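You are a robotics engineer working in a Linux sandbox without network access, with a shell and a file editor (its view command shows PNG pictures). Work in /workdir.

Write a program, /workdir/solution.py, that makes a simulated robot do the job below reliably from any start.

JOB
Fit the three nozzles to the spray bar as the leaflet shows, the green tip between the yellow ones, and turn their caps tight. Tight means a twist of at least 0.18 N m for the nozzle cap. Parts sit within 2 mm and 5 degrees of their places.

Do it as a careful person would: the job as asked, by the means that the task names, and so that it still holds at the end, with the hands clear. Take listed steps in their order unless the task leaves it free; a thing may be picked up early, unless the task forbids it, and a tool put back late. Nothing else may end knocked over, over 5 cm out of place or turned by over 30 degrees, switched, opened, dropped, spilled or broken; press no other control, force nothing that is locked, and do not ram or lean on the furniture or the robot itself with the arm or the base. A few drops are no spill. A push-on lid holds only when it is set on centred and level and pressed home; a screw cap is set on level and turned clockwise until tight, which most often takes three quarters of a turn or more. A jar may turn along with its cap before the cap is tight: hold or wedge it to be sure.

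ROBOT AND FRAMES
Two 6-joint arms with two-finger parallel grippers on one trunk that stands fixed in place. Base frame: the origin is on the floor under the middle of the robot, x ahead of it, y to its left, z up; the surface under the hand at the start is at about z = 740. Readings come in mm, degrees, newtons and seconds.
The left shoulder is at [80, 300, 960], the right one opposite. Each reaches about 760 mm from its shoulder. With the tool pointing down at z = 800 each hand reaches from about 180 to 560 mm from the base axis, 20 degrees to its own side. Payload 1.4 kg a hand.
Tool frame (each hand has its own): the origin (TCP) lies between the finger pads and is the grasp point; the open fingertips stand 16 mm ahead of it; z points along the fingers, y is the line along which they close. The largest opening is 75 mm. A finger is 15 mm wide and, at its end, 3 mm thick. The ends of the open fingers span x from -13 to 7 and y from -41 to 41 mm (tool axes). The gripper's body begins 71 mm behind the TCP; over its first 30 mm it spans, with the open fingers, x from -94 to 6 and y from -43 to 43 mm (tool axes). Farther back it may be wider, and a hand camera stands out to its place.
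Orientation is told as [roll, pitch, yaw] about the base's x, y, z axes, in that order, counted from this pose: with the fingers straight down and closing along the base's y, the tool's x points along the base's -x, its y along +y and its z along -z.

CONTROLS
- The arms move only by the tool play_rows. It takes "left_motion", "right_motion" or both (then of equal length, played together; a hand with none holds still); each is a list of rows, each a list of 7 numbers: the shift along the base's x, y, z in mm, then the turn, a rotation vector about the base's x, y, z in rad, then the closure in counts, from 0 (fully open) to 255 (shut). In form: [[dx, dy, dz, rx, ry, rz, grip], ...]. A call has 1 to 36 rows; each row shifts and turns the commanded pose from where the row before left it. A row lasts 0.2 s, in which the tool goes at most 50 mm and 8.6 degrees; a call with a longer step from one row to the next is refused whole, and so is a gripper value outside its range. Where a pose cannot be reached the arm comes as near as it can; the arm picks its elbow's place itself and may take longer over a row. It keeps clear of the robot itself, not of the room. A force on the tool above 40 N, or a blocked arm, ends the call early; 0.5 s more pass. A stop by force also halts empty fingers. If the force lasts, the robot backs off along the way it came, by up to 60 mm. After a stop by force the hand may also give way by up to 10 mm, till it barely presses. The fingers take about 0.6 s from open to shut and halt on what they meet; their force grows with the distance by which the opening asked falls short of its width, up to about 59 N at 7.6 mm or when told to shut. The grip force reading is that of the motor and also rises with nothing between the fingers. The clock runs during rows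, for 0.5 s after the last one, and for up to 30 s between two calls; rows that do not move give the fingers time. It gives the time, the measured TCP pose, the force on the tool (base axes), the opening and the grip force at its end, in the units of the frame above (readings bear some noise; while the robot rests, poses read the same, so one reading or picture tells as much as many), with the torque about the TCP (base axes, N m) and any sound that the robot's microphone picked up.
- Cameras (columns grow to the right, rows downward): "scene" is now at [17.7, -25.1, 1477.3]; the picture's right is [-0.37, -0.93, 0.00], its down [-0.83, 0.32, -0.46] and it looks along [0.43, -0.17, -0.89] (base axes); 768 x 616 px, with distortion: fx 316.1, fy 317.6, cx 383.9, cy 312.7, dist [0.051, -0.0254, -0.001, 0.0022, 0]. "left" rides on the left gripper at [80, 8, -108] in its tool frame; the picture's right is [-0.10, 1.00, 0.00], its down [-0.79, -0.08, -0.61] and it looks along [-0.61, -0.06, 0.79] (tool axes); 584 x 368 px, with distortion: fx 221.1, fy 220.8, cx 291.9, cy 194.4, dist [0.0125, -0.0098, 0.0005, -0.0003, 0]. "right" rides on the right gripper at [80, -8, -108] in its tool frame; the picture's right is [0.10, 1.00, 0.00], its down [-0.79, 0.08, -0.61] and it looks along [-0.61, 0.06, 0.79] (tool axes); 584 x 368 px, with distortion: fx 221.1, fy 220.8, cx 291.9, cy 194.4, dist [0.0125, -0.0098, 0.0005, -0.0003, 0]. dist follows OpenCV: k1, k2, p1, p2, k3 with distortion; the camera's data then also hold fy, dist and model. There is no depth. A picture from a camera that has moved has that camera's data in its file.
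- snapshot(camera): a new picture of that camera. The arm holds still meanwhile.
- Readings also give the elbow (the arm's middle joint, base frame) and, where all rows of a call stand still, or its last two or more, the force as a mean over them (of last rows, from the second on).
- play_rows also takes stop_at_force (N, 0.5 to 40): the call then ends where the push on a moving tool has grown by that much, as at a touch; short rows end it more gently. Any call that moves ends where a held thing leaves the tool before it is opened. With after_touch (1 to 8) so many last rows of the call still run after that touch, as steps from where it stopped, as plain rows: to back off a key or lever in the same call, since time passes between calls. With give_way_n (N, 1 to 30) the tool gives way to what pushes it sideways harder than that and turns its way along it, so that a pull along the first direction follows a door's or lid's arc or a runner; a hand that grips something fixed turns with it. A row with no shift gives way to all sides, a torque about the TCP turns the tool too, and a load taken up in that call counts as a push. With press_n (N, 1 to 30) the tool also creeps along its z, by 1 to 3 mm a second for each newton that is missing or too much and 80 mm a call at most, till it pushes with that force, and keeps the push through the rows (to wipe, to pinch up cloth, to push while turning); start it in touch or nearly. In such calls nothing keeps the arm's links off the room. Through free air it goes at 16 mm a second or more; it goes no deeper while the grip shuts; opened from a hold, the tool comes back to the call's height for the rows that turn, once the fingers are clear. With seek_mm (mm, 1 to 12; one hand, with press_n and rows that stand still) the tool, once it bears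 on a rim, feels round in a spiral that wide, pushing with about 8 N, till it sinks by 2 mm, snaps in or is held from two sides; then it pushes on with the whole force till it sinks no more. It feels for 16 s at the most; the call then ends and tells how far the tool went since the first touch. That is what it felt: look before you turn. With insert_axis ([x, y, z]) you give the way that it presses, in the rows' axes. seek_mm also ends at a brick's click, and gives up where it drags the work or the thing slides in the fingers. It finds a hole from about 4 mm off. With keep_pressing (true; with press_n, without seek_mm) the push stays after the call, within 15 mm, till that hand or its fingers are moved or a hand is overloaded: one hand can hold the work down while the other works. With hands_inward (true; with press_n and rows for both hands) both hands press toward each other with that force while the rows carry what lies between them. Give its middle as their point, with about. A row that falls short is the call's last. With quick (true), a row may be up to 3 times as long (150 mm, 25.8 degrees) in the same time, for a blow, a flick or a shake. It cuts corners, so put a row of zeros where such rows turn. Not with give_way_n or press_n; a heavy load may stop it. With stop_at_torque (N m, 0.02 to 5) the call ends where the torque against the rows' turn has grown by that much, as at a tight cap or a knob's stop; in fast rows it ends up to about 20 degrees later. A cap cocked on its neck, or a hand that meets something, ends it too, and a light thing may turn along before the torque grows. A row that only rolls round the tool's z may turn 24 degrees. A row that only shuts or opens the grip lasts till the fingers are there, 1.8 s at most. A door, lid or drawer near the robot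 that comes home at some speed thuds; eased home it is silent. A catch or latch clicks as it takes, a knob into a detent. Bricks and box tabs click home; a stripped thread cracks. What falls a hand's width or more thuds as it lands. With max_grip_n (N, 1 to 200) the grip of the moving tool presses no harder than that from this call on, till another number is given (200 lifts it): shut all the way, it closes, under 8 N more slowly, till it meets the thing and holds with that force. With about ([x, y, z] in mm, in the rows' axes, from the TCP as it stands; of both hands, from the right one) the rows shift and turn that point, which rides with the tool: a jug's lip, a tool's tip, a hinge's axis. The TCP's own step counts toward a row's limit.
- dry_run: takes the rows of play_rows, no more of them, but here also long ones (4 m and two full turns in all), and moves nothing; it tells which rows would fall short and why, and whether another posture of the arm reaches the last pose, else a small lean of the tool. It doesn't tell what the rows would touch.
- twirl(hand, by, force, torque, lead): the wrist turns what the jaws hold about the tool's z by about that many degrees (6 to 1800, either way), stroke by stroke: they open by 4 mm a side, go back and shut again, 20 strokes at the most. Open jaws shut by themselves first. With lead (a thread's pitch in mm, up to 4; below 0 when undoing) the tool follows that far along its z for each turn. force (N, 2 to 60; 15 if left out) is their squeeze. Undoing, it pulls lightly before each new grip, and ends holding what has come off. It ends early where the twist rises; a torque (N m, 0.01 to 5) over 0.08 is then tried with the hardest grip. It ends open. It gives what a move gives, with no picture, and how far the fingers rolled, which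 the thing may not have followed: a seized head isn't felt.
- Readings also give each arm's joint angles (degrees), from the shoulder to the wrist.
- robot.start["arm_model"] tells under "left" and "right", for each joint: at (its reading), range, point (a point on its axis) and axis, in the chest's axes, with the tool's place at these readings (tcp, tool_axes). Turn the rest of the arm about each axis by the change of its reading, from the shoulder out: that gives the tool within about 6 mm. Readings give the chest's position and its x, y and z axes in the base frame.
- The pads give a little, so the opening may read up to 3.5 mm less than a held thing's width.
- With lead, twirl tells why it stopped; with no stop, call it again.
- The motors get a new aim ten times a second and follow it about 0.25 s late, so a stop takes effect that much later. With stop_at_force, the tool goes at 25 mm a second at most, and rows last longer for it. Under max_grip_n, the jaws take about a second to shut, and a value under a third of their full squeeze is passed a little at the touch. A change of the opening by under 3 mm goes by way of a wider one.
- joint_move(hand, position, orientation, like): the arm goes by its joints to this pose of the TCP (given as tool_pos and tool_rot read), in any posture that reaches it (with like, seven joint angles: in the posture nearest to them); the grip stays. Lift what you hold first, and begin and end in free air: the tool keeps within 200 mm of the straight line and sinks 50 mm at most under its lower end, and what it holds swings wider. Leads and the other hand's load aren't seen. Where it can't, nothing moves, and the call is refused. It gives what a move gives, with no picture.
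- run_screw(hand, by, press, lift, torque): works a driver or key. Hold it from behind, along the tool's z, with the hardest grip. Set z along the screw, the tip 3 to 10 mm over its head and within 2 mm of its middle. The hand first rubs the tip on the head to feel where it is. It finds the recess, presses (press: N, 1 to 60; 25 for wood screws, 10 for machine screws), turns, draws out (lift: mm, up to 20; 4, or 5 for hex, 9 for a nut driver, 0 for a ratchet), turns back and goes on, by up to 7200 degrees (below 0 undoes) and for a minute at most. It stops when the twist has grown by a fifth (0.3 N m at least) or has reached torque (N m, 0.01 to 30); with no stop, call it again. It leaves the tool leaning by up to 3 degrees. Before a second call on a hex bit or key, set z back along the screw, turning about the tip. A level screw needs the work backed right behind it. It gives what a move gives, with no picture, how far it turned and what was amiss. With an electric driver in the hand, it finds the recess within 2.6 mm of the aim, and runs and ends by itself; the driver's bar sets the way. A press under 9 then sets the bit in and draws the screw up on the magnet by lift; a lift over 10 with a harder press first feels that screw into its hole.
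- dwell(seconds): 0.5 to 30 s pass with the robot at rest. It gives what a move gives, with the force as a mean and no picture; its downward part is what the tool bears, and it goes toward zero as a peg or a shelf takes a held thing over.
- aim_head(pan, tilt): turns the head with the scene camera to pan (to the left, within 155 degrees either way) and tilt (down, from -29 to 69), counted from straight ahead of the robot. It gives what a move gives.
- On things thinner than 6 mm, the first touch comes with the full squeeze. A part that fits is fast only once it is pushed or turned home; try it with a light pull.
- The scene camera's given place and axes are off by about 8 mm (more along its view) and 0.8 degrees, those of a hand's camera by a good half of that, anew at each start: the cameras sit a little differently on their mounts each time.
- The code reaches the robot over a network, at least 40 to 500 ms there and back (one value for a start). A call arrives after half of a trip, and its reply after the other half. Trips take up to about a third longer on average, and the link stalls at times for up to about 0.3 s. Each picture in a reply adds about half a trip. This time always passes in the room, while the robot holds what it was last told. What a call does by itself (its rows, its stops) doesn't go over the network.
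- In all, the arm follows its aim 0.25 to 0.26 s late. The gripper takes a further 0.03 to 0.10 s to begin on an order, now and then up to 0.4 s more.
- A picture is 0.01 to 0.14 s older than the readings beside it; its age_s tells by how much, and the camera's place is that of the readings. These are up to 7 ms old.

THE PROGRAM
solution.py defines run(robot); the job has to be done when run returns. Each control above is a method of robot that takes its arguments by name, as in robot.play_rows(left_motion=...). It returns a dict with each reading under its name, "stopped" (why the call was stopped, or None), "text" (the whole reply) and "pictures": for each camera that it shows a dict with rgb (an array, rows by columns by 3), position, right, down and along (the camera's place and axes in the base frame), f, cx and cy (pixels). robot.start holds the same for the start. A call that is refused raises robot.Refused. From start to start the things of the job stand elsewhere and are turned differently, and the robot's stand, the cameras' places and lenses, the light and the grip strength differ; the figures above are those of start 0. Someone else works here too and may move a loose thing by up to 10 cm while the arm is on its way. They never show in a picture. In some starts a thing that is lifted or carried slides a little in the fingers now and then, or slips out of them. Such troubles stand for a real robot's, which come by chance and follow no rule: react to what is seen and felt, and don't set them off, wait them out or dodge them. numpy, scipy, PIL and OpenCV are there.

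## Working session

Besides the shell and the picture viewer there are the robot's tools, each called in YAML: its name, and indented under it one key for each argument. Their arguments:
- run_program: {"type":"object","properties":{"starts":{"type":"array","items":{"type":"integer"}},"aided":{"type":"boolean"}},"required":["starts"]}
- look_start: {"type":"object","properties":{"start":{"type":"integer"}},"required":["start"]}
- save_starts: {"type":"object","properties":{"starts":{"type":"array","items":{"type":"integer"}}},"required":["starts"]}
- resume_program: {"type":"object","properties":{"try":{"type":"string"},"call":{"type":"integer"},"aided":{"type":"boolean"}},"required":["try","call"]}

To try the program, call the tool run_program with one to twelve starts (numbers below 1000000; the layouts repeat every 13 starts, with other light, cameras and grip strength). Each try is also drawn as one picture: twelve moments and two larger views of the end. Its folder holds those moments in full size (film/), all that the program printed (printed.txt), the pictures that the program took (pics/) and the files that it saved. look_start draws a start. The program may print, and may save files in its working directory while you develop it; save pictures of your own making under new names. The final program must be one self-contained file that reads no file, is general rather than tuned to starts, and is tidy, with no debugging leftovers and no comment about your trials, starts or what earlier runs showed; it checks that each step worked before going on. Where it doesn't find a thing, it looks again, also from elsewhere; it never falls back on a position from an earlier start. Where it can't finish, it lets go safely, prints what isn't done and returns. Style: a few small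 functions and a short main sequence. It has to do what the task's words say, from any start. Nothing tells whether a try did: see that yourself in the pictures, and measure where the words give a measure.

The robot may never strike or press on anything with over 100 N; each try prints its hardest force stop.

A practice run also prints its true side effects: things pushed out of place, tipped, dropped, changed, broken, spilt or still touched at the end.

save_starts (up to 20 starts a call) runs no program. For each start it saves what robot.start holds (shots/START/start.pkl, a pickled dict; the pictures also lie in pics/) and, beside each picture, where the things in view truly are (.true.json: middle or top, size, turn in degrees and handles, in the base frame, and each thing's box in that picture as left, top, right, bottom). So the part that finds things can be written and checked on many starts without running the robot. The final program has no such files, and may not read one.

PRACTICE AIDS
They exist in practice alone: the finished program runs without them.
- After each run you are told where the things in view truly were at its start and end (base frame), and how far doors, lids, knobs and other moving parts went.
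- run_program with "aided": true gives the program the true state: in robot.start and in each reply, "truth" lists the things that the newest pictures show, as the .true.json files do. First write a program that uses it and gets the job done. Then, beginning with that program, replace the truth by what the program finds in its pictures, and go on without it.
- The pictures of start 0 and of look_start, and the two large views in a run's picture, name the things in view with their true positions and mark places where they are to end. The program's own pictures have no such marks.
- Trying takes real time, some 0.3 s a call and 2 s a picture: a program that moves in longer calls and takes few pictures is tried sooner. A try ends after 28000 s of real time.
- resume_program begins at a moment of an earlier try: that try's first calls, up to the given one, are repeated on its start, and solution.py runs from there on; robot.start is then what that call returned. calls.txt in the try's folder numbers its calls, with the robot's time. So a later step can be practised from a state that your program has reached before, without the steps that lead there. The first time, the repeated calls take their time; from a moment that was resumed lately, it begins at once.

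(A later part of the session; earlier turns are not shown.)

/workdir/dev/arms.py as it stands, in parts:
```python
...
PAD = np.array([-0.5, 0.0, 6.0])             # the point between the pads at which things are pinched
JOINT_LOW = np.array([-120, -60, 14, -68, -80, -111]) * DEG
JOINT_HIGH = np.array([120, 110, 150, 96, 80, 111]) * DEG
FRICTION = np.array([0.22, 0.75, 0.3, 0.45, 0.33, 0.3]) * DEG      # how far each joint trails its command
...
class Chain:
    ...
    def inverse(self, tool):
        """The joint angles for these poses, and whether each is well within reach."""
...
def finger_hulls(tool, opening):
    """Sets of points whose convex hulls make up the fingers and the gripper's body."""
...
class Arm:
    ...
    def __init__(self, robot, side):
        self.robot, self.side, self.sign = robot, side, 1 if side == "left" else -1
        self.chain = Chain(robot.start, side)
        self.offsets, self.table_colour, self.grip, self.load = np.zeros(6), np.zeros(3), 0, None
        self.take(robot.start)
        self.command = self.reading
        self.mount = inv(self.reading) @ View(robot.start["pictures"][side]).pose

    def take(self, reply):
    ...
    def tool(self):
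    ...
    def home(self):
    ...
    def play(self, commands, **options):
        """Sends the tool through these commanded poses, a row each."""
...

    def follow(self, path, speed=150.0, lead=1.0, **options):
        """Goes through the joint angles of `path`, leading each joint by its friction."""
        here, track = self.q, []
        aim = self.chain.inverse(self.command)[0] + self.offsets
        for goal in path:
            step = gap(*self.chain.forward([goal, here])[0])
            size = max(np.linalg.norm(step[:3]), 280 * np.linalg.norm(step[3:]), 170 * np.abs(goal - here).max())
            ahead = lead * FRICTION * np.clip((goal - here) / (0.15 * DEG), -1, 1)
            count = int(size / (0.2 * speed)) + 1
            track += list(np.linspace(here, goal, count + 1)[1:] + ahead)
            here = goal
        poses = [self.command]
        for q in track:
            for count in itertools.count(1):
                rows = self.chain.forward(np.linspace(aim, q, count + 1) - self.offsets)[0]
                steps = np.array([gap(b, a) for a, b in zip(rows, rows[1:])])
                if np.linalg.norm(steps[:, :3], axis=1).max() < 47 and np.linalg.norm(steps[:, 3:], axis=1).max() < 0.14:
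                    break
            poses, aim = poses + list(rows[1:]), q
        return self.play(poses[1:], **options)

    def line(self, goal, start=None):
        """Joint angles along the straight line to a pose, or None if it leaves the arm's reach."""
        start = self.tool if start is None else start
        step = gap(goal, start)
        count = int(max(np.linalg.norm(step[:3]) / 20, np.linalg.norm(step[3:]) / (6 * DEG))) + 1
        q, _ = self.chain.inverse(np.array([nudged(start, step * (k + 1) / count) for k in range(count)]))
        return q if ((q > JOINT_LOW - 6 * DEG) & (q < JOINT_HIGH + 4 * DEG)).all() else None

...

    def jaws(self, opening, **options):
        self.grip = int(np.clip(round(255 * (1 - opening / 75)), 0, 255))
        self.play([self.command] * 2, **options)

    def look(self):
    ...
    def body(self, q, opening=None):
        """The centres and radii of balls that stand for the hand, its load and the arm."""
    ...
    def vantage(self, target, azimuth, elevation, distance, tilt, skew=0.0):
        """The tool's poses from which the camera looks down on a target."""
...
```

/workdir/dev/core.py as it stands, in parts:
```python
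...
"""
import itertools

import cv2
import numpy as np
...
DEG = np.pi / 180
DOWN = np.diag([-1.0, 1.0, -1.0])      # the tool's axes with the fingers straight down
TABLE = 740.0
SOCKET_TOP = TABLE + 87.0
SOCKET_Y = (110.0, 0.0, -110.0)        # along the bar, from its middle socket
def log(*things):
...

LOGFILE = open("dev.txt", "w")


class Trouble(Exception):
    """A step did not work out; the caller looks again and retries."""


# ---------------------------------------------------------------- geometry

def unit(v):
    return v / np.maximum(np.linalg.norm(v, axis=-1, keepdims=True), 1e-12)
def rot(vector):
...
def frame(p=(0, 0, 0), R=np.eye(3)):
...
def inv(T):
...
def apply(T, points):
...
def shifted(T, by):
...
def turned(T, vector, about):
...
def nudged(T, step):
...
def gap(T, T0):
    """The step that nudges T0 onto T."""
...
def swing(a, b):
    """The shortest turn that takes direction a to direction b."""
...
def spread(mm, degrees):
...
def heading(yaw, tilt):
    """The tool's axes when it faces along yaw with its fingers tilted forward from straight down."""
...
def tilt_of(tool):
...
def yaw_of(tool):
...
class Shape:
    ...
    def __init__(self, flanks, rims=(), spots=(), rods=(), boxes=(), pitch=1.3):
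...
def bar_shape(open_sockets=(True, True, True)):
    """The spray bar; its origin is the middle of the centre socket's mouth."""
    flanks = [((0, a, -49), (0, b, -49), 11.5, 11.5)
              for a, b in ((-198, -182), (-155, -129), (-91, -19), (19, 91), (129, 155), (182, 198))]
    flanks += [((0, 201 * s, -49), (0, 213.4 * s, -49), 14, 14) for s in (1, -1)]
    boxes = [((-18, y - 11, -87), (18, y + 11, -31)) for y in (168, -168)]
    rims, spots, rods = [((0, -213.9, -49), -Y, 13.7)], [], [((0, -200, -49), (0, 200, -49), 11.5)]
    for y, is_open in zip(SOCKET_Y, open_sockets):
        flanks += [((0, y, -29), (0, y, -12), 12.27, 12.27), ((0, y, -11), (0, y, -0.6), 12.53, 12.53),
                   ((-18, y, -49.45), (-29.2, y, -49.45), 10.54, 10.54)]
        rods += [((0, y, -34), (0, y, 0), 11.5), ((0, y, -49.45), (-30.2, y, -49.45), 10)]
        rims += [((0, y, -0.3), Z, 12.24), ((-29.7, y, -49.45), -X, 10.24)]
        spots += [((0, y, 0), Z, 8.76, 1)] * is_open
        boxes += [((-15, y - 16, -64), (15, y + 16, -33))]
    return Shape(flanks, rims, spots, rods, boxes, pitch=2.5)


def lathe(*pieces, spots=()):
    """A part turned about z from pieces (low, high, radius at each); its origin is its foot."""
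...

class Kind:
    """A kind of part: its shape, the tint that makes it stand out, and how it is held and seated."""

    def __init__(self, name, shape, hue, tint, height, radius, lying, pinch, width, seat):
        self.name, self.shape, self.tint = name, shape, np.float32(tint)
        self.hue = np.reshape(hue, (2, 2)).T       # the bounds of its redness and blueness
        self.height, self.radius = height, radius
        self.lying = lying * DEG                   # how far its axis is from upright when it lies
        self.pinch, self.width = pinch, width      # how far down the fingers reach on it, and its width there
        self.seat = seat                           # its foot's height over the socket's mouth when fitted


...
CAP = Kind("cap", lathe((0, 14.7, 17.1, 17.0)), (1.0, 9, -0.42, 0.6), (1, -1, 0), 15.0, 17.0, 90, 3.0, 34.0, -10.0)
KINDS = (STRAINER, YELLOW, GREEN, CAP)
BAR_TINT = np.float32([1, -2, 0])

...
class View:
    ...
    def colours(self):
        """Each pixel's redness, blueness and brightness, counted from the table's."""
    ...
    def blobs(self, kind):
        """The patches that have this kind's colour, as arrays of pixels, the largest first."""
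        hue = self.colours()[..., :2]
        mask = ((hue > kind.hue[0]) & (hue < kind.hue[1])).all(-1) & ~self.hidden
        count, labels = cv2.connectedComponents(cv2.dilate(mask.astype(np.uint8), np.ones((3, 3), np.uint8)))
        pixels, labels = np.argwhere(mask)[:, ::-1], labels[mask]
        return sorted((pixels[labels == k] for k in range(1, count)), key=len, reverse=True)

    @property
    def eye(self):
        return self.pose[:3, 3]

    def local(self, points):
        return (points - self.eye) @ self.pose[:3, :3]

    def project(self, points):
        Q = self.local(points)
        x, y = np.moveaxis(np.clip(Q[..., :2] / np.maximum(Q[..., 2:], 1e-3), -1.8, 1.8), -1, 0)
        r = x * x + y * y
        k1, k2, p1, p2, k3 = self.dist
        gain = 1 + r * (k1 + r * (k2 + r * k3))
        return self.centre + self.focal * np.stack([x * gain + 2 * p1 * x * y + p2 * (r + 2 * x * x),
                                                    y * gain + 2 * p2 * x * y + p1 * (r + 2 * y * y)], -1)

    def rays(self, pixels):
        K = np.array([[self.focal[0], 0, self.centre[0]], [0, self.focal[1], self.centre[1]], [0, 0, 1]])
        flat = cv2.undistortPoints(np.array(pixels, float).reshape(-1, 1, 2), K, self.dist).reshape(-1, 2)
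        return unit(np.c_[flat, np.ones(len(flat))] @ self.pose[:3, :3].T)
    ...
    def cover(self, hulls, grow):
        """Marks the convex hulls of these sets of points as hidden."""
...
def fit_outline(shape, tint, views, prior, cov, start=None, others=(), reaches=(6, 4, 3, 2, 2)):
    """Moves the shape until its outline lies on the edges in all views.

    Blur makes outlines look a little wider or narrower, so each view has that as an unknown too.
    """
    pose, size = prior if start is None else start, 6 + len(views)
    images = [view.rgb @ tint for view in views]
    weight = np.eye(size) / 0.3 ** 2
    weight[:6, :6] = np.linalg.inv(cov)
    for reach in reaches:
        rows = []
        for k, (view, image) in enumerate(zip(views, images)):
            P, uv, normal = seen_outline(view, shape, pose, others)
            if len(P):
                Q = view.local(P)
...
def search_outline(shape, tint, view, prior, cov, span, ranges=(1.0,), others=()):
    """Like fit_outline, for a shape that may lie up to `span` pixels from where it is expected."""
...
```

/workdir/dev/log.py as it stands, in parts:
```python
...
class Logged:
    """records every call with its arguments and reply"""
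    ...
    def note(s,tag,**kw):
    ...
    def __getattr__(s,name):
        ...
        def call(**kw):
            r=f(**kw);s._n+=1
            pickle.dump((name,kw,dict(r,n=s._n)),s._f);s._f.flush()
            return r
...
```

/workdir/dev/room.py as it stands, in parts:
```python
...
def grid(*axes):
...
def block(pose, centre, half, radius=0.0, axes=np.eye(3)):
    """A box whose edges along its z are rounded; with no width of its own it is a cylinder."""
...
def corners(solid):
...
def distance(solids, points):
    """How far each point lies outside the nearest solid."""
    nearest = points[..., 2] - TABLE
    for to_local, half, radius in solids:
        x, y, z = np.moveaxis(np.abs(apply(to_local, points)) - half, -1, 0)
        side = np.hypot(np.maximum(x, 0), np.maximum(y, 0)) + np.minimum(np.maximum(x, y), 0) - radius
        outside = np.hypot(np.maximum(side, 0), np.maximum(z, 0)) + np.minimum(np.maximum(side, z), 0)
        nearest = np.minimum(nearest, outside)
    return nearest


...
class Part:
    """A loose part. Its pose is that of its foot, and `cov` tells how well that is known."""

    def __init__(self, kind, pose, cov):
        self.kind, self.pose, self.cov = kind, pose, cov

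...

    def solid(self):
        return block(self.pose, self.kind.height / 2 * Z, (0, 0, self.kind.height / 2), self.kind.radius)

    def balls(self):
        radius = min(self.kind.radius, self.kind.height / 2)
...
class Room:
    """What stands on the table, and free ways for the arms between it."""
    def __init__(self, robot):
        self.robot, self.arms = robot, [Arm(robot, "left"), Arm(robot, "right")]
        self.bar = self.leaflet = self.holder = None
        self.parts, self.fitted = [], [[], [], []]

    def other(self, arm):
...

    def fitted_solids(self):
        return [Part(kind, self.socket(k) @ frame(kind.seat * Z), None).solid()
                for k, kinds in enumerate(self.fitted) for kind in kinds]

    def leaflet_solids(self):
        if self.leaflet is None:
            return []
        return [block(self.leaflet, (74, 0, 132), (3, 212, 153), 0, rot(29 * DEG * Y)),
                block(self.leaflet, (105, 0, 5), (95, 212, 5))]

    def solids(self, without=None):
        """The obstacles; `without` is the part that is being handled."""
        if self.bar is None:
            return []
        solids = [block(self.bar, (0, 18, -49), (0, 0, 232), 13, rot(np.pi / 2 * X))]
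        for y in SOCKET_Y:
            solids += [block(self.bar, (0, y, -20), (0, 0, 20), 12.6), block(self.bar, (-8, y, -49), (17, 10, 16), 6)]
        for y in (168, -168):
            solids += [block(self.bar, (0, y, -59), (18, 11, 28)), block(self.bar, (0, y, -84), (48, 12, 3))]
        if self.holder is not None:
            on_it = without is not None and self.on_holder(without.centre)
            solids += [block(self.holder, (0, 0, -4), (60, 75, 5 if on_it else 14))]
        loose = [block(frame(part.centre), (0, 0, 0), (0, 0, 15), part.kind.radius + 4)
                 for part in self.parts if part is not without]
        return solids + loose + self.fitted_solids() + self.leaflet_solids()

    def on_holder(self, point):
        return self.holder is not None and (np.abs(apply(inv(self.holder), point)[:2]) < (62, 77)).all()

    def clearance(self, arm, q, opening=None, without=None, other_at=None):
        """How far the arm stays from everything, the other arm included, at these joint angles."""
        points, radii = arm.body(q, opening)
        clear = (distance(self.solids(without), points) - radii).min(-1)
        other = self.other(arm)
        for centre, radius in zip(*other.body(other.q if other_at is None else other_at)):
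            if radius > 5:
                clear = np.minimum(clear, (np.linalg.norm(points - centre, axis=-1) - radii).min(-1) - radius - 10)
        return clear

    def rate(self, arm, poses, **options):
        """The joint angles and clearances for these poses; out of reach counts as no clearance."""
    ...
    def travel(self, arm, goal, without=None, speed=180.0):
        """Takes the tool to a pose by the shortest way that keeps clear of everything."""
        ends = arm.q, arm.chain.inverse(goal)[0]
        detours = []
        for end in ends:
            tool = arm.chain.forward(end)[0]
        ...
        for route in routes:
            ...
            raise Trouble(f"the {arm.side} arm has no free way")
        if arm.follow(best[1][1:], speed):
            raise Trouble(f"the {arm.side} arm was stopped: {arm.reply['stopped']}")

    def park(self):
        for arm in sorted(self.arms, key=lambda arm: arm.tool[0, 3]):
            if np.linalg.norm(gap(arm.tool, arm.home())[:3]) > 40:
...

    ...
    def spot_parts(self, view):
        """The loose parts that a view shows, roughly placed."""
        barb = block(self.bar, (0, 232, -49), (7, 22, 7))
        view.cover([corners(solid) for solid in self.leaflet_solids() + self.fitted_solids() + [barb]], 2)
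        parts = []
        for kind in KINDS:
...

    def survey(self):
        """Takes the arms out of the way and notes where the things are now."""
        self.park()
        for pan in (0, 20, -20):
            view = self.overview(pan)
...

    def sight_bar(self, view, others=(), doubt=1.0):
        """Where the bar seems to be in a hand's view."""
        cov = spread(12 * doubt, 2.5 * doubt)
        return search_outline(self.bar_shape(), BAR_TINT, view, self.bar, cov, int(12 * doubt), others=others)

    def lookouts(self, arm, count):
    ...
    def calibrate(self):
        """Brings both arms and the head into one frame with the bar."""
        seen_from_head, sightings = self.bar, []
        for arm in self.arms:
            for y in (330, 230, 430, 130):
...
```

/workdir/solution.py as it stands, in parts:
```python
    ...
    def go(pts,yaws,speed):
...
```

```bash
cd /workdir/dev; cp -r /workdir/dev /tmp/dev_backup_1 2>/dev/null; python3 - <<'E'
import re
def sub(f,a,b):
    s=open(f).read();assert s.count(a)==1,(f,a,s.count(a));open(f,'w').write(s.replace(a,b))
sub('core.py','SOCKET_TOP = TABLE + 87.0','SOCKET_TOP = TABLE + 83.5')
sub('core.py','((-18, y - 11, -87), (18, y + 11, -31))','((-18, y - 11, -83.5), (18, y + 11, -31))')
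s=open('core.py').read()
a=s.index('class Kind:');b=s.index('KINDS = (')
s=s[:a]+'''@dataclass(eq=False)
class Kind:
    """A kind of part: what it looks like, and how it is held and seated."""

    name: str
    shape: Shape
    hue: tuple          # the bounds of its redness and of its blueness
    tint: tuple         # the mix of red, green and blue that makes it stand out
    height: float
    radius: float
    lying: float        # how far its axis is from upright when it lies
    steady: float       # how far it may lean and still settle upright
    pinch: float        # how far above its foot the fingers end when it stands
    waist: float        # where along its axis it is pinched when it does not stand
    depth: float        # its foot's height over the socket's mouth when it is let go ...
    seat: float         # ... and in the end


STRAINER = Kind("blue strainer", lathe((0, 20, 6, 6), (20, 24.4, 6.4, 6.4), (24.4, 26, 8.4, 8.4),
                                       spots=[(26 * Z, Z, 3.9, -1)]),
                hue=((-0.8, 0.6), (0.25, 9)), tint=(0, -1, 1), height=26.3, radius=8.5,
                lying=84 * DEG, steady=12 * DEG, pinch=16.5, waist=13, depth=-11, seat=-30.6)
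YELLOW = Kind("yellow tip", lathe((0, 4.3, 8.3, 8.3), (4.3, 15.2, 5.85, 5.65), (15.2, 17.2, 5.65, 4)),
              hue=((0.25, 1.2), (-9, -0.42)), tint=(0, 1, -1), height=18.4, radius=8.5,
              lying=102 * DEG, steady=30 * DEG, pinch=7.5, waist=12, depth=-4, seat=-4)
GREEN = replace(YELLOW, name="green tip", hue=((-9, 0), (-9, -0.26)))
CAP = Kind("cap", lathe((0, 14.4, 16.4, 16.9)),
           hue=((1, 9), (-0.42, 0.6)), tint=(1, -1, 0), height=14.8, radius=17,
           lying=90 * DEG, steady=25 * DEG, pinch=3, waist=7.4, depth=-4, seat=-10)
'''+s[b:]
s=s.replace('import itertools\n','import itertools\nfrom dataclasses import dataclass, replace\n')
s=s.replace("BAR_TINT = np.float32([1, -2, 0])","BAR_TINT = (1, -2, 0)")
s=s.replace("view.rgb @ tint","view.rgb @ np.float32(tint)")
s=s.replace("""        hue = self.colours()[..., :2]
        mask = ((hue > kind.hue[0]) & (hue < kind.hue[1])).all(-1) & ~self.hidden""","""        hue, (low, high) = self.colours()[..., :2], np.transpose(kind.hue)
        mask = ((hue > low) & (hue < high)).all(-1) & ~self.hidden""")
open('core.py','w').write(s)

sub('arms.py','''        self.take(robot.start)
        self.command = self.reading
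''','''        self.take(robot.start)
        self.command, self.lag = self.reading, np.zeros(3)
''')
sub('arms.py','''    def follow(self, path, speed=150.0, lead=1.0, **options):''','''    def reset(self):
        """Makes the commanded pose known again after a stop; the hand must be in free air."""
        self.command = self.reading
        angles = Rotation.from_matrix(self.command[:3, :3] @ DOWN).as_euler("xyz", degrees=True)
        self.take(self.robot.joint_move(hand=self.side, position=self.command[:3, 3].tolist(),
                                        orientation=angles.tolist(), like=self.reply[self.side + "_joint angles"]))

    def follow(self, path, speed=150.0, **options):''')
sub('arms.py','ahead = lead * FRICTION','ahead = FRICTION')
s=open('arms.py').read()
a=s.index('    def line(self');b=s.index('    def jaws(')
s=s[:a]+'''    def go(self, path, speed):
        if self.follow(path, speed):
            raise Trouble(f"the {self.side} arm was stopped: {self.reply['stopped']}")

    def slide(self, goal, speed=80.0):
        """Goes to a pose along the straight line."""
        step = gap(goal, self.tool)
        count = int(max(np.linalg.norm(step[:3]) / 20, np.linalg.norm(step[3:]) / (6 * DEG))) + 1
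        q, _ = self.chain.inverse(np.array([nudged(self.tool, step * (k + 1) / count) for k in range(count)]))
        if ((q < JOINT_LOW - 8 * DEG) | (q > JOINT_HIGH + 4 * DEG)).any():
            raise Trouble(f"the {self.side} arm does not reach")
        self.go(q, speed)

    def lower(self, goal, rise, free=True):
        """Comes straight down on a pose and tells by how much it missed.

        The joints stick on short moves, but trail alike on every such stroke, so what a stroke
        through free air has missed is taken off the next one.
        """
        self.slide(shifted(goal, rise * Z - self.lag))
        self.slide(shifted(goal, -self.lag), 25)
        miss = self.tool[:3, 3] - goal[:3, 3]
        self.lag = np.clip(self.lag + 0.7 * free * miss, -6, 6)
        return miss

    def release(self, opening):
        """Stops pressing, lets go and rises clear."""
        self.play([self.reading])
        self.jaws(opening)
        self.load = None
        self.slide(shifted(self.tool, 40 * Z), 60)

'''+s[b:]
open('arms.py','w').write(s)

s=open('room.py').read()
s=s.replace('''    nearest = points[..., 2] - TABLE
''','''    nearest = np.full(points.shape[:-1], 999.0)
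''')
s=s.replace('''    def solid(self):
''','''    @property
    def upright(self):
        return self.pose[2, 2] > 0.88

    def rims(self):
        return apply(self.pose, self.kind.shape.circles[:, :3])

    def on_level(self, level):
        return Part(self.kind, shifted(self.pose, (level - self.rims()[:, 2].min()) * Z), self.cov)

    def solid(self):
''')
s=s.replace('''    def __init__(self, kind, pose, cov):
        self.kind, self.pose, self.cov''','''    def __init__(self, kind, pose, cov=None):
        self.kind, self.pose, self.cov''')
a=s.index('    def fitted_solids');b=s.index('    def leaflet_solids')
s=s[:a]+'''    def fitted_parts(self):
        return [Part(kind, self.socket(k) @ frame(kind.seat * Z))
                for k, kinds in enumerate(self.fitted) for kind in kinds]

'''+s[b:]
a=s.index('    def solids(');b=s.index('        other = self.other(arm)\n        for centre')
s=s[:a]+'''    def solids(self, without=None):
        """The obstacles, but for the part or socket at the point `without`."""
        if self.bar is None:
            return []
        small = [block(self.bar, (0, y, -20), (0, 0, 20), 12.6) for y in SOCKET_Y]
        small += [block(frame(part.centre), (0, 0, 0), (0, 0, 15), part.kind.radius + 4) for part in self.parts]
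        small += [block(part.pose, 10 * Z, 14 * Z, part.kind.radius) for part in self.fitted_parts()]
        solids = [solid for solid in small if without is None or np.hypot(*apply(solid[0], without)[:2]) > 14]
        solids += [block(self.bar, (0, 18, -49), (0, 0, 232), 13, rot(np.pi / 2 * X))]
        solids += [block(self.bar, (-8, y, -49), (17, 10, 16), 6) for y in SOCKET_Y]
        for y in (168, -168):
            solids += [block(self.bar, (0, y, -57), (18, 11, 26)), block(self.bar, (0, y, -83), (48, 12, 5))]
        if self.holder is not None:
            on_it = without is not None and self.level(without) > TABLE
            solids += [block(self.holder, (0, 0, -8), (60, 75, 5 if on_it else 18))]
        return solids + self.leaflet_solids()

    def level(self, point):
        """The height of the table, or of the holder on it, under a point."""
        return TABLE + 8 * (self.holder is not None and (np.abs(apply(inv(self.holder), point)[:2]) < (62, 77)).all())

    def clearance(self, arm, q, opening=None, without=None, other_at=None):
        """How far the arm stays from everything, the other arm included; fingertips may near the table."""
        points, radii = arm.body(q, opening)
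        table = points[..., 2] - TABLE + 8 * (radii < 2.5)
        clear = (np.minimum(distance(self.solids(without), points), table) - radii).min(-1)
'''+s[b:]
s=s.replace('''        if arm.follow(best[1][1:], speed):
            raise Trouble(f"the {arm.side} arm was stopped: {arm.reply['stopped']}")
''','''        arm.go(best[1][1:], speed)
        arm.lag = np.zeros(3)
''')
s=s.replace('''        view.cover([corners(solid) for solid in self.leaflet_solids() + self.fitted_solids() + [barb]], 2)
''','''        view.cover([corners(solid) for solid in self.leaflet_solids() + [barb]], 2)
        view.cover([corners(block(self.socket(k), 4 * Z, 15 * Z, 17 if CAP in kinds else 10))
                    for k, kinds in enumerate(self.fitted) if kinds], 2)
''')
s=s.replace('''    def solid(self):
        return block(self.pose, self.kind.height / 2 * Z, (0, 0, self.kind.height / 2), self.kind.radius)

''','')
s=s.replace('''        cov = spread(12 * doubt, 2.5 * doubt)
''','''        cov = spread(12 * doubt, 2.5 * doubt)
        others = list(others) + [(part.kind.shape, part.pose) for part in self.fitted_parts() if part.kind is not STRAINER]
''')
open('room.py','w').write(s)
E
cat > job.py <<'E'
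from room import *


# ---------------------------------------------------------------- choosing grasps and places

YAWS = np.arange(-180, 180, 7.5) * DEG
TILTS = np.arange(-30, 56, 5) * DEG
FINGER_CORNERS = np.array([(7, 0, 13), (-5, 0, 13)])


def bearing_to(arm, point):
    return np.arctan2(*(point - arm.chain.base).T[1::-1])


def wrapped(angle):
    return (angle + np.pi) % (2 * np.pi) - np.pi


def in_sight(room, eyes, target):
    """Whether nothing on the table stands between these eyes and the target."""
    points = target + unit(eyes - target)[..., None, :] * np.arange(4, 130, 5)[:, None]
    return distance(room.solids(target), points).min(-1) > 3


def opening_for(part):
    return 17 + max(2 * part.kind.radius, 0 if part.upright else part.kind.height)


def grasp_poses(part, yaw, tilt):
    """The tool's poses that pinch a part."""
    kind, R = part.kind, heading(yaw, tilt)
    droop = -(R @ (FINGER_CORNERS - PAD).T)[..., 2, :].min(-1)
    point = apply(part.pose, (kind.pinch + 7 if part.upright else kind.waist) * Z)
    floor = part.pose[2, 3] + kind.pinch if part.upright else part.rims()[:, 2].min() + 0.5
    height = floor + droop if part.upright else np.maximum(floor + droop, point[2])
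    return frame(point * (1, 1, 0) + height[..., None] * Z - R @ PAD, R)


def strain(room, arm, poses, least, **options):
    """How awkward these poses are with the other arm parked: infinite if they leave less than `least` free."""
    other = room.other(arm)
    q, clear = room.rate(arm, poses, other_at=other.chain.inverse(other.home())[0], **options)
    cost = 6 / np.clip(clear, 0.5, 12) + np.maximum(35 * DEG - q[..., 2], 0) * 3 + 0.3 * np.abs(q[..., 4:]).sum(-1)
    return np.where(clear > least, cost, np.inf)


def grasps(room, arm, part):
    """The yaws and tilts at which an arm can pinch a loose part, and the cost of each."""
    part, axis, yaws = part.on_level(room.level(part.centre)), part.pose[:3, 2], YAWS
    if abs(axis[2]) < 0.7:
        yaws = np.arctan2(axis[1], axis[0]) + np.add.outer(np.arange(4) * 90, (-10, 0, 10)).ravel() * DEG
    yaw, tilt = grid(yaws, TILTS)
    poses = shifted(grasp_poses(part, yaw, tilt), np.array([0, 18, 45])[:, None, None] * Z)
    cost = strain(room, arm, poses, 1.0, opening=opening_for(part), without=part.centre).max(0)
    good = np.isfinite(cost)
    hidden = ~in_sight(room, (poses[:, good] @ arm.mount)[..., :3, 3], part.centre)
    askew = np.abs(np.sin(2 * (yaw[good] - yaws[1]))) * (abs(axis[2]) < 0.7)
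    return yaw[good], tilt[good], cost[good] + 0.5 * hidden.sum(0) + askew


def berths(room, arm, kind, index):
    """The cost of holding a part in a socket, for each yaw (rows) and tilt (columns)."""
    part = Part(kind, room.socket(index) @ frame(min(kind.depth, CAP.seat) * Z))
    poses = grasp_poses(part, *grid(YAWS, TILTS))
    cost = strain(room, arm, poses, 5.0, opening=opening_for(part), without=part.centre)
    return np.where(arm.chain.inverse(shifted(poses, 45 * Z))[1], cost, np.inf).reshape(len(YAWS), len(TILTS))


def fitting_costs(room, arm, kind, index):
    """For each tilt, the cost of fitting a part with it; there must be some yaws to choose from."""
    return np.sort(berths(room, arm, kind, index), axis=0)[4] + np.abs(TILTS - 38 * DEG)


def placings(room, arm, fitter, axes, kind):
    """Places on the table (spot, tool's axes) and the cost of each for every way a part's axis may lie in the hand.

    The part should end standing where `fitter` reaches it, or else lying in line with the arm.
    """
    x, y = grid(np.arange(290, 480, 45), np.arange(-450, 451, 50))
    spots = np.c_[x, y, TABLE + 11 + 0 * x]
    spots = spots[distance(room.solids(), spots) > 45]
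    k, turn, tilt = grid(range(len(spots)), np.array([-80, -40, 0, 40, 80]) * DEG, TILTS)
    spot, bearing = spots[k], bearing_to(arm, spots[k])
    R = heading(bearing + turn, tilt)
    cost = strain(room, arm, shifted(frame(spot - R @ PAD, R), np.array([0, 40])[:, None, None] * Z), 4.0, opening=50)
    good = np.isfinite(cost.max(0))
    spot, bearing, R, cost = spot[good], bearing[good], R[good], cost.max(0)[good]
    axis = np.einsum("mij,nj->nmi", R, axes)
    lean, line = np.arccos(np.clip(axis[..., 2], -1, 1)), np.arctan2(axis[..., 1], axis[..., 0]) - bearing
    reach = [np.linalg.norm((spot - user.chain.base)[:, :2], axis=1) for user in (fitter, arm)]
    standing = 2 * lean / kind.steady + np.minimum(np.abs(reach[0] - 420) / 60, 4)
    lying = 9 + 5 * np.abs(lean - kind.lying) + 3 * np.abs(np.sin(line)) + np.abs(reach[1] - 300) / 60
    return spot, R, cost + np.where(lean < kind.steady, standing, lying)


def plan(room, part, index):
    """The arm, yaw and tilt with which to pick a part, and the arm that is to fit it, if it cannot go straight in."""
    ways = {arm: grasps(room, arm, part) for arm in room.arms}
    fitting = {arm: fitting_costs(room, arm, part.kind, index) for arm in room.arms}
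    fitter, options = min(fitting, key=lambda arm: fitting[arm].min()), []
    for straight in (True, False)[not part.upright:]:
        for arm, (yaw, tilt, cost) in ways.items():
            if len(cost) and straight:
                cost = cost + fitting[arm][np.abs(tilt[:, None] - TILTS).argmin(1)]
            elif len(cost):
                cost = cost + placings(room, arm, fitter, part.pose[:3, 2] @ heading(yaw, tilt), part.kind)[2].min(
                    1, initial=np.inf)
            if np.isfinite(cost).any():
                k = cost.argmin()
                options.append((cost[k], arm, yaw[k], tilt[k], None if straight else fitter))
        if options:
            best = min(options, key=lambda option: option[0])
            log("plan", part.kind.name, part.centre, "->", index, best[0], best[1].side, best[2] / DEG, best[3] / DEG, straight)
            return best[1:]
    raise Trouble(f"no hand can get at the {part.kind.name}")


# ---------------------------------------------------------------- finding, picking and setting down a part

def resting_poses(kind, centre, level):
    """The ways in which a part can rest on a level, with its middle above the given point."""
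    ways = [np.eye(3), rot(np.pi * X)] + [rot(k * np.pi / 6 * Z) @ rot(kind.lying * Y) for k in range(12)]
    return [Part(kind, frame(centre - kind.height / 2 * R[:, 2], R)).on_level(level).pose for R in ways]


def refit(part, view, drift, span=0, others=()):
    """Fits a part to a new view; the arm's way there may have been misjudged by `drift`."""
    cov = part.cov + spread(drift, 0.3)
    if span:
        return search_outline(part.kind.shape, part.kind.tint, view, part.pose, cov, span, others=others)
    return fit_outline(part.kind.shape, part.kind.tint, [view], part.pose, cov, others=others)


def viewpoints(room, target):
    """An arm, and two poses from which its camera sees a target from different sides."""
    turn, elevation, far, below = grid(np.arange(-60, 61, 15) * DEG, np.array([35, 50, 65]) * DEG,
                                       (175, 215, 265), np.array([16, 28]) * DEG)
    options = []
    for arm in room.arms:
        poses = arm.vantage(target, bearing_to(arm, target) + turn, elevation, far, 52 * DEG + below - elevation)
        eyes = (poses @ arm.mount)[:, :3, 3]
        good = (room.rate(arm, poses, opening=75)[1] > 22) & in_sight(room, eyes, target)
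        rays, cost = unit(eyes[good] - target), far[good] / 200 + np.abs(turn[good]) / 6
        if good.sum() > 1:
            merit = np.minimum(np.arccos(np.clip(rays @ rays.T, -1, 1)), 0.7) * 3 - cost - cost[:, None]
            pair = np.unravel_index(merit.argmax(), merit.shape)
            options.append((merit.max() - np.linalg.norm(target - arm.chain.base) / 300, arm, poses[good][list(pair)]))
    if not options:
        raise Trouble("no hand can look there")
    return max(options, key=lambda option: option[0])[1:]


def inspect(room, part):
    """Looks at a part from two sides with a hand's camera, to learn where and how it rests."""
    arm, poses = viewpoints(room, part.centre)
    arm.jaws(75)
    kind, views, centre = part.kind, [], part.centre
    for pose in poses:
        room.travel(arm, pose)
        views.append(arm.look())
        near = [seen.centre for seen in room.spot_parts(views[-1]) if seen.kind is kind]
        found = min(near, key=lambda seen: np.linalg.norm(seen - centre), default=np.inf)
        if np.linalg.norm(found - centre) > 28:
            raise Trouble(f"the {kind.name} is no longer where it was")
        centre = found
    best, bar = (-1.0, None), [(room.bar_shape(), room.bar)]
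    for pose in resting_poses(kind, centre, room.level(centre)):
        guess, score = Part(kind, pose, spread((6, 6, 4), 6 if abs(pose[2, 2]) > 0.9 else (5, 5, 15))), 0.0
        for view in views[::-1] + views[1:]:
            fit = refit(guess, view, 1.2, 9, bar)
            guess, score = Part(kind, fit.pose, fit.cov), score + fit.share / 3
        best = max(best, (score + 0.05 * guess.upright, guess), key=lambda pair: pair[0])
    score, guess = best
    log("inspect", arm.side, kind.name, score, guess.centre, guess.pose[:3, 2])
    if score < 0.45:
        raise Trouble(f"the {kind.name} does not show clearly")
    part.pose, part.cov = guess.pose, spread(2, 0.7)
    if part.pose[2, 2] > np.cos(7 * DEG):
        part.pose = turned(part.pose, swing(part.pose[:3, 2], Z), part.centre)


def pick(room, arm, part, yaw, tilt):
    """Closes in on a part under the eye of the hand's camera, pinches it and lifts it."""
    kind, bar = part.kind, [(room.bar_shape(), room.bar)]
    room.park(room.other(arm))
    arm.jaws(opening_for(part))
    starts = shifted(grasp_poses(part, yaw, tilt), np.array([[110], [75], [45]]) * Z)
    good = arm.chain.inverse(starts)[1] & in_sight(room, (starts @ arm.mount)[:, :3, 3], part.centre)
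    room.travel(arm, starts[np.flatnonzero(good).max(initial=0) if good.any() else 2], part.centre)
    for height, drift, span in [(15, 4.0, 16)] + [(0, 0.8, 0)] * 4:
        view = arm.look()
        if in_sight(room, view.eye, part.centre):
            fit = refit(part, view, drift, span, bar)
            if fit.share < 0.4:
                raise Trouble(f"the {kind.name} is no longer where it was")
            part.pose, part.cov = fit.pose, fit.cov
        goal = shifted(grasp_poses(part, yaw, tilt), height * Z)
        miss = gap(goal, arm.tool)[:3] @ rot(yaw * Z)
        log("  pick", height, fit.share, miss, part.centre, arm.lag)
        if (np.abs(miss) < (2.0, 1.5, 1.5)).all():
            break
        arm.lower(goal, 35 - height)
    arm.jaws(0, max_grip_n=25)
    log("  width", arm.opening, apply(inv(arm.tool), part.centre), truth(room, arm, part.centre))
    if not 7 < arm.opening < opening_for(part) - 14:
        raise Trouble(f"the fingers missed the {kind.name}")
    hold = inv(arm.tool) @ part.pose
    arm.load = Part(kind, shifted(hold, -Part(kind, hold).centre[1] * Y))
    room.parts = [loose for loose in room.parts if loose is not part]
    arm.slide(shifted(arm.tool, 40 * Z), 60)


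def set_down(room, arm, fitter):
    """Puts the load on a free spot of the table, standing if it can."""
    load = arm.load
    spot, R, cost = placings(room, arm, fitter, load.pose[None, :3, 2], load.kind)
    if not len(spot):
        raise Trouble(f"there is no room for the {load.kind.name}")
    spot, R = spot[cost.argmin()], R[cost.argmin()]
    lowest = (np.vstack([load.rims(), FINGER_CORNERS]) @ R.T)[:, 2].min()
    goal = frame((spot - R @ PAD) * (1, 1, 0) + (TABLE - lowest) * Z, R)
    room.park(room.other(arm))
    room.travel(arm, shifted(goal, 30 * Z))
    for depth in (5, 9, 13, 17):
        arm.slide(shifted(goal, -depth * Z), 25)
        log("  set down", cost.min(), spot, tilt_of(R) / DEG, depth, gap(arm.tool, goal)[:3])
        if arm.tool[2, 3] - goal[2, 3] + depth > 3.5:
            break
    room.parts.append(Part(load.kind, arm.tool @ load.pose))
    arm.release(arm.opening + 22)
    log("  stands", truth(room, arm, spot))


# ---------------------------------------------------------------- fitting a part

def holding_poses(arm, place, yaws):
    """The tool's poses that bring its load upright to a place, facing these ways."""
    hold = inv(arm.load.pose)
    return frame(place, rot((np.asarray(yaws)[..., None] - yaw_of(hold)) * Z)) @ hold


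def watch_pose(room, arm, work, target):
    """Where the other hand's camera sees the target from the side, while this hand is at `work`, and the cost."""
    other, q = room.other(arm), arm.chain.inverse(work)[0]
    turn, elevation, far, below, skew = grid(np.arange(45, 136, 15) * DEG, np.array([15, 25]) * DEG,
                                             (180, 220, 260, 310, 370), np.array([8, 22]) * DEG,
                                             np.array([-30, 0, 30]) * DEG)
    poses = other.vantage(target, yaw_of(work) + arm.sign * turn, elevation, far, 52 * DEG + below - elevation, skew)
    clear = room.rate(other, poses, opening=0, other_at=q)[1]
    cost = far / 200 / np.sin(turn) + 0.2 * np.abs(skew) + 0.3 * ((skew == 0) & (below < 0.2))
    cost[(clear < 25) | ~in_sight(room, (poses @ other.mount)[:, :3, 3], target + 12 * Z)] = np.inf
    return cost.min(), poses[cost.argmin()]


def take_stations(room, arm, index):
    """Brings the load over a socket and the other hand's camera beside it; tells the yaw and how far it can turn."""
    mouth = room.socket(index)[:3, 3]
    poses = np.array([holding_poses(arm, mouth + height * Z, YAWS) for height in (arm.load.kind.depth, 32)])
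    cost = strain(room, arm, poses, 3.0, without=mouth).max(0)
    cost += 2 * (np.isinf(np.roll(cost, 3)) & (arm.load.kind is CAP))
    options = [(watch_pose(room, arm, poses[0, k], mouth), k) for k in np.argsort(cost)[:7] if np.isfinite(cost[k])]
    options = [(cost[k] + far, k, watch) for (far, watch), k in options if np.isfinite(far)]
    if not options:
        raise Trouble(f"the {arm.side} hand cannot bring the {arm.load.kind.name} to its socket")
    _, k, watch = min(options, key=lambda option: option[0])
    log("stations", _, YAWS[k] / DEG, watch[:3, 3])
    room.travel(arm, poses[1, k])
    room.other(arm).jaws(0)
    room.travel(room.other(arm), watch)
    return YAWS[k], 7.5 * DEG * np.argmax(np.isinf(np.roll(cost, -k - 1)[::-1][1:]))


def aligned_view(room, viewer, arm):
    """A hand's picture, placed by the bar in it, and the motion that takes that arm's frame to the bar's."""
    view = viewer.look()
    view.cover(finger_hulls(arm.tool, arm.opening), 2)
    fit = room.sight_bar(view, [(arm.load.kind.shape, arm.tool @ arm.load.pose)] if arm.load else [])
    if fit.share < 0.4 or fit.met < 25:
        raise Trouble(f"the {viewer.side} camera does not find the bar")
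    to_bar = room.bar @ inv(fit.pose)
    view.pose = to_bar @ view.pose
    return view, to_bar


def measure(room, arm, index):
    """By both hands' cameras: the load's pose counted from a socket, and the socket's mouth in the arm's frame."""
    (view, to_bar), (side, _) = [aligned_view(room, viewer, arm) for viewer in (arm, room.other(arm))]
    kind, held, bar = arm.load.kind, to_bar @ arm.tool @ arm.load.pose, [(room.bar_shape(), room.bar)]
    start = search_outline(kind.shape, kind.tint, view, held, spread(3, 3), 14, others=bar).pose
    fit = fit_outline(kind.shape, kind.tint, [view, side], held, spread(4, 3), start, bar, (8, 6, 4, 3, 2, 2))
    room.robot.note("measure", views=[(v.pose, v.hidden) for v in (view, side)], pose=fit.pose, bar=room.bar, kind=kind.name)
    seen = inv(room.socket(index)) @ fit.pose
    log("   load", fit.share, int(fit.met), seen[:3, 3], seen[:2, 2] / DEG, "moved", gap(fit.pose, held)[:3], truth(room, None, fit.pose[:3, 3]))
    if fit.share < 0.4 or arm.opening < 7:
        raise Trouble(f"the {kind.name} is not in the hand as it was picked")
    arm.load.pose = inv(to_bar @ arm.tool) @ fit.pose
    return seen, apply(inv(to_bar), room.socket(index)[:3, 3])


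def seat_error(room, views, kind, index, height):
    """How a part that is let go lies off its place in a socket (mm, sideways and up), or None if it is not there."""
    socket = room.socket(index)
    if kind is STRAINER:      # it sinks in, so its colour must show in the mouth and nowhere above
        reaches = [[np.linalg.norm(views[0].on_level(pixel, socket[2, 3]) - socket[:3, 3]) for pixel in pixels]
                   for pixels in views[0].blobs(kind) if len(pixels) > 8]
        reach = [np.percentile(far, 95) for far in reaches if min(far) < 9]
        return np.array([0, max(max(reach) - 9.5, 0)]) if reach else None
    place = socket @ frame(height * Z)
    fit = fit_outline(kind.shape, kind.tint, views, place, spread((1, 1, 3), 3), others=[(room.bar_shape(), room.bar)])
    off = Part(kind, inv(place) @ fit.pose).centre - kind.height / 2 * Z
    log("   seat fit", fit.share, fit.met, off, fit.pose[:2, 2] / DEG)
    return np.array([np.hypot(*off[:2]), off[2]]) if fit.share > 0.5 else None


def twist(arm, start, about, angle, sink, **options):
    """Turns the tool clockwise from a pose, about the vertical through a point, sinking meanwhile."""
    shares = np.linspace(0, 1, int(abs(angle) / (6 * DEG)) + 2)[1:]
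    poses = [shifted(turned(start, -angle * share * Z, about), -sink * share * Z) for share in shares]
    return arm.follow(arm.chain.inverse(np.array(poses))[0], 200, **options)


def insert(room, arm, index):
    """Lines the load up with a socket, lowers it in, lets go and checks that it sits."""
    kind = arm.load.kind
    yaw, leeway = take_stations(room, arm, index)
    seen, mouth = measure(room, arm, index)
    for _ in range(4):
        for rehearsal in range(4):
            arm.lower(holding_poses(arm, mouth + 7 * Z, yaw), 23)
            seen, mouth = measure(room, arm, index)
            if np.hypot(*seen[:2, 3]) < 0.3 + 0.5 * rehearsal:
                break
        goal = holding_poses(arm, mouth + (kind.depth - 4) * Z, yaw)
        arm.lower(goal, 34 - kind.depth, free=False)
        seen, mouth = measure(room, arm, index)
        if seen[2, 3] < kind.depth + 1.8:
            break
    else:
        raise Trouble(f"the {kind.name} does not go in")
    if kind is CAP:
        twist(arm, goal, mouth, min(leeway, 60 * DEG), 0)
    arm.release(opening_for(Part(kind, np.eye(4))))
    views = [aligned_view(room, viewer, arm)[0] for viewer in (arm, room.other(arm))]
    error = seat_error(room, views, kind, index, kind.depth)
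    log("  seated", error, truth(room, None, mouth))
    if error is None or error.max() > 2:
        raise Trouble(f"the {kind.name} does not sit in its socket")
    room.fitted[index].append(kind)


# ---------------------------------------------------------------- turning a cap tight

def widest_sweep(room, index):
    """The arm, tilt, first yaw and angle of the widest stroke that can turn a cap."""
    options = []
    for arm in room.arms:
        for tilt, cost in zip(TILTS, berths(room, arm, CAP, index).T):
            for first, last in itertools.combinations(range(len(YAWS)), 2):
                if last - first < 15 and np.isfinite(cost[first:last + 1]).all():
                    merit = (last - first) / 3 - cost[first:last + 1].max() - 3 * abs(tilt - 38 * DEG)
                    options.append((merit, arm, tilt, YAWS[last], YAWS[last] - YAWS[first]))
    if not options:
        raise Trouble("no hand can turn the cap")
    return max(options, key=lambda option: option[0])[1:]


def tighten(room, index):
    """Turns a cap stroke by stroke until it resists twice in a row, and checks that it has come right down."""
    arm, tilt, first, sweep = widest_sweep(room, index)
    socket, middle = room.socket(index), first - sweep / 2
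    room.park(room.other(arm))
    arm.jaws(52)
    room.travel(arm, grasp_poses(Part(CAP, socket @ frame(32 * Z)), middle, tilt))
    view, to_bar = aligned_view(room, arm, arm)
    error = seat_error(room, [view], CAP, index, CAP.depth - 2)
    log("tighten", arm.side, tilt / DEG, first / DEG, sweep / DEG, error)
    if error is None:
        raise Trouble("the cap is not on its socket")
    mouth, height, stops = apply(inv(to_bar), socket[:3, 3]), CAP.depth - 2 + error[1], 0

    def grasp(yaw):
        return grasp_poses(Part(CAP, frame(mouth + max(height, CAP.seat) * Z)), yaw, tilt)

    arm.lower(grasp(middle), 30)
    for _ in range(int(1800 * DEG / sweep) + 3):
        now = first + wrapped(yaw_of(arm.tool) - first)
        twist(arm, grasp(now), mouth, now - first, 0)
        arm.jaws(0, max_grip_n=25)
        width = arm.opening
        stopped = twist(arm, grasp(first), mouth, sweep, 2.5, stop_at_torque=0.3)
        height -= THREAD_PITCH * wrapped(first - yaw_of(arm.tool)) / (2 * np.pi)
        log("  stroke", width, wrapped(first - yaw_of(arm.tool)) / DEG, arm.reply[arm.side + "_moment"], arm.reply[arm.side + "_contact_force"], stopped)
        arm.jaws(52)
        stops = stops + 1 if stopped and "torque" in stopped else 0
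        if stopped:
            arm.reset()
        if stops == 2:
            break
    arm.slide(shifted(arm.tool, 40 * Z), 60)
    error = seat_error(room, [aligned_view(room, arm, arm)[0]], CAP, index, CAP.seat)
    log("  tight", stops, error, truth(room, None, mouth))
    if stops < 2 or error is None or error.max() > 2:
        raise Trouble("the cap has not come tight")
    room.tight[index] = True


# ---------------------------------------------------------------- the job

THREAD_PITCH = 2.0
STEPS = ((STRAINER, STRAINER, STRAINER), (YELLOW, GREEN, YELLOW), (CAP, CAP, CAP))


def search(room, kind):
    """Looks over the table with the hands' cameras for a part that the head does not see."""
    for x, y in zip(*grid((590, 400), (0, -250, 250, -500, 500))):
        try:
            arm, poses = viewpoints(room, np.array([x, y, TABLE + 60]))
            room.travel(arm, poses[0])
        except Trouble:
            continue
        found = [part for part in room.spot_parts(arm.look()) if part.kind is kind]
        room.park(arm)
        if found:
            room.parts += found
            return found
    raise Trouble(f"no {kind.name} is to be found")


def advance(room, step, failures):
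    """Takes one part of a step to its socket, or one move nearer to it."""
    room.survey()
    empty = [k for k in range(3) if step[k] not in room.fitted[k]]
    kind = step[empty[failures // 2 % len(empty)]]
    parts = [part for part in room.parts if part.kind is kind] or search(room, kind)
    pairs = list(zip(sorted(parts, key=lambda part: -part.centre[1]), [k for k in empty if step[k] is kind]))
    part, index = pairs[failures // 2 % len(pairs)]
    inspect(room, part)
    arm, yaw, tilt, fitter = plan(room, part, index)
    pick(room, arm, part, yaw, tilt)
    if fitter:
        set_down(room, arm, fitter)
    else:
        insert(room, arm, index)


def recover(room):
    """Gets both hands clear after a mishap and puts down what they hold."""
    for arm in room.arms:
        arm.play([arm.command])
        if arm.load is None or arm.opening < 7:
            arm.load = None
            arm.jaws(min(arm.opening + 20, 75))
        if room.clearance(arm, arm.q) < 25:
            arm.follow([arm.chain.inverse(shifted(arm.tool, 40 * Z))[0]], 60)
        arm.reset()
    for arm in room.arms:
        if arm.load:
            set_down(room, arm, arm)


def persist(room, done, attempt, limit):
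    """Repeats an attempt until its aim is reached, recovering from whatever goes wrong."""
    failures, shaken = 0, False
    for _ in range(limit):
        try:
            if shaken:
                recover(room)
            shaken = False
            if done():
                return
            attempt(failures)
        except (Trouble, room.robot.Refused) as trouble:
            print(f"{trouble}; trying again")
            log("TROUBLE", trouble)
            failures, shaken = failures + 1, True
    if not done():
        raise Trouble("too much went wrong")


def run(robot):
    from log import Logged
    room = Room(Logged(robot))
    try:
        persist(room, lambda: room.calibrated, lambda _: room.calibrate(), 3)
        for step in STEPS:
            persist(room, lambda: all(kind in fitted for kind, fitted in zip(step, room.fitted)),
                    lambda failures: advance(room, step, failures), 24)
        for index in range(3):
            persist(room, lambda: room.tight[index], lambda _: tighten(room, index), 4)
    except Trouble as trouble:
        print("Not finished:", trouble)
    room.park(*room.arms)
E
python3 - <<'E'
def sub(f,a,b):
    s=open(f).read();assert s.count(a)==1,(f,a,s.count(a));open(f,'w').write(s.replace(a,b))
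sub('/workdir/dev/room.py','''    def park(self):
        for arm in sorted(self.arms, key''','''    def park(self, *arms):
        for arm in sorted(arms, key''')
sub('/workdir/dev/room.py','''        self.park()
''','''        self.park(*self.arms)
''')
sub('/workdir/dev/room.py','''        self.parts, self.fitted = [], [[], [], []]
''','''        self.parts, self.fitted, self.tight, self.calibrated = [], [[], [], []], [False] * 3, False
''')
sub('/workdir/dev/room.py','''        seen_from_head, sightings = self.bar, []
''','''        self.survey()
        seen_from_head, sightings = self.bar, []
''')
open('/workdir/dev/room.py','a').write("        self.calibrated = True\n")
sub('/workdir/dev/core.py','''LOGFILE = open("dev.txt", "w")
''','''LOGFILE = open("dev.txt", "w")


def truth(room, arm, near):
    if "truth" not in room.robot.start:
        return ""
    things = room.robot.snapshot(camera=arm.side).get("truth") if arm else room.robot._truth
    return " ".join(f"<{t['name'][:6]} {t['centre']} t{t['tilt']} y{t['yaw']}>" for t in things or []
                    if np.linalg.norm(np.array(t['centre'][:2]) - near[:2]) < 30 and 'holder' not in t['name'])
''')
sub('/workdir/dev/log.py',"r=f(**kw);s._n+=1","r=f(**kw);s._n+=1\n            if name=='snapshot':s._two=(s._two+[r.get('truth') or []])[-2:];s._truth=list({str(t['centre']):t for T in s._two for t in T}.values())")
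sub('/workdir/dev/log.py',"s._n=0","s._n=0;s._two=[]")
E
cat > tplan.py <<'E'
# offline: plans for every layout, from the true places
from job import *
import core,job,pickle,json,glob,time,sys
from log import load
core.LOGFILE=sys.stdout
KN={'blue strainer':STRAINER,'yellow nozzle tip':YELLOW,'green nozzle tip':GREEN,'nozzle cap':CAP}
job.log=lambda *a:None
def world(st):
    L=load(f'../runs/007_start{st}/log.pkl') if st<25 else None
    r=[r for n,k,r in L if n=='snapshot' and k['camera']=='scene'][0]
    class R:
        start=L[0][2]
        def aim_head(**k):pass
        def snapshot(**k):return r
    room=Room(R);room.park=lambda *a:None;room.survey()
    room.bar=frame((540,round(room.bar[1,3]/50)*50,SOCKET_TOP));room.survey();room.parts=[]
    for a in room.arms:a.reading=a.home()
    for t in r['truth']:
        if t['name'] in KN:
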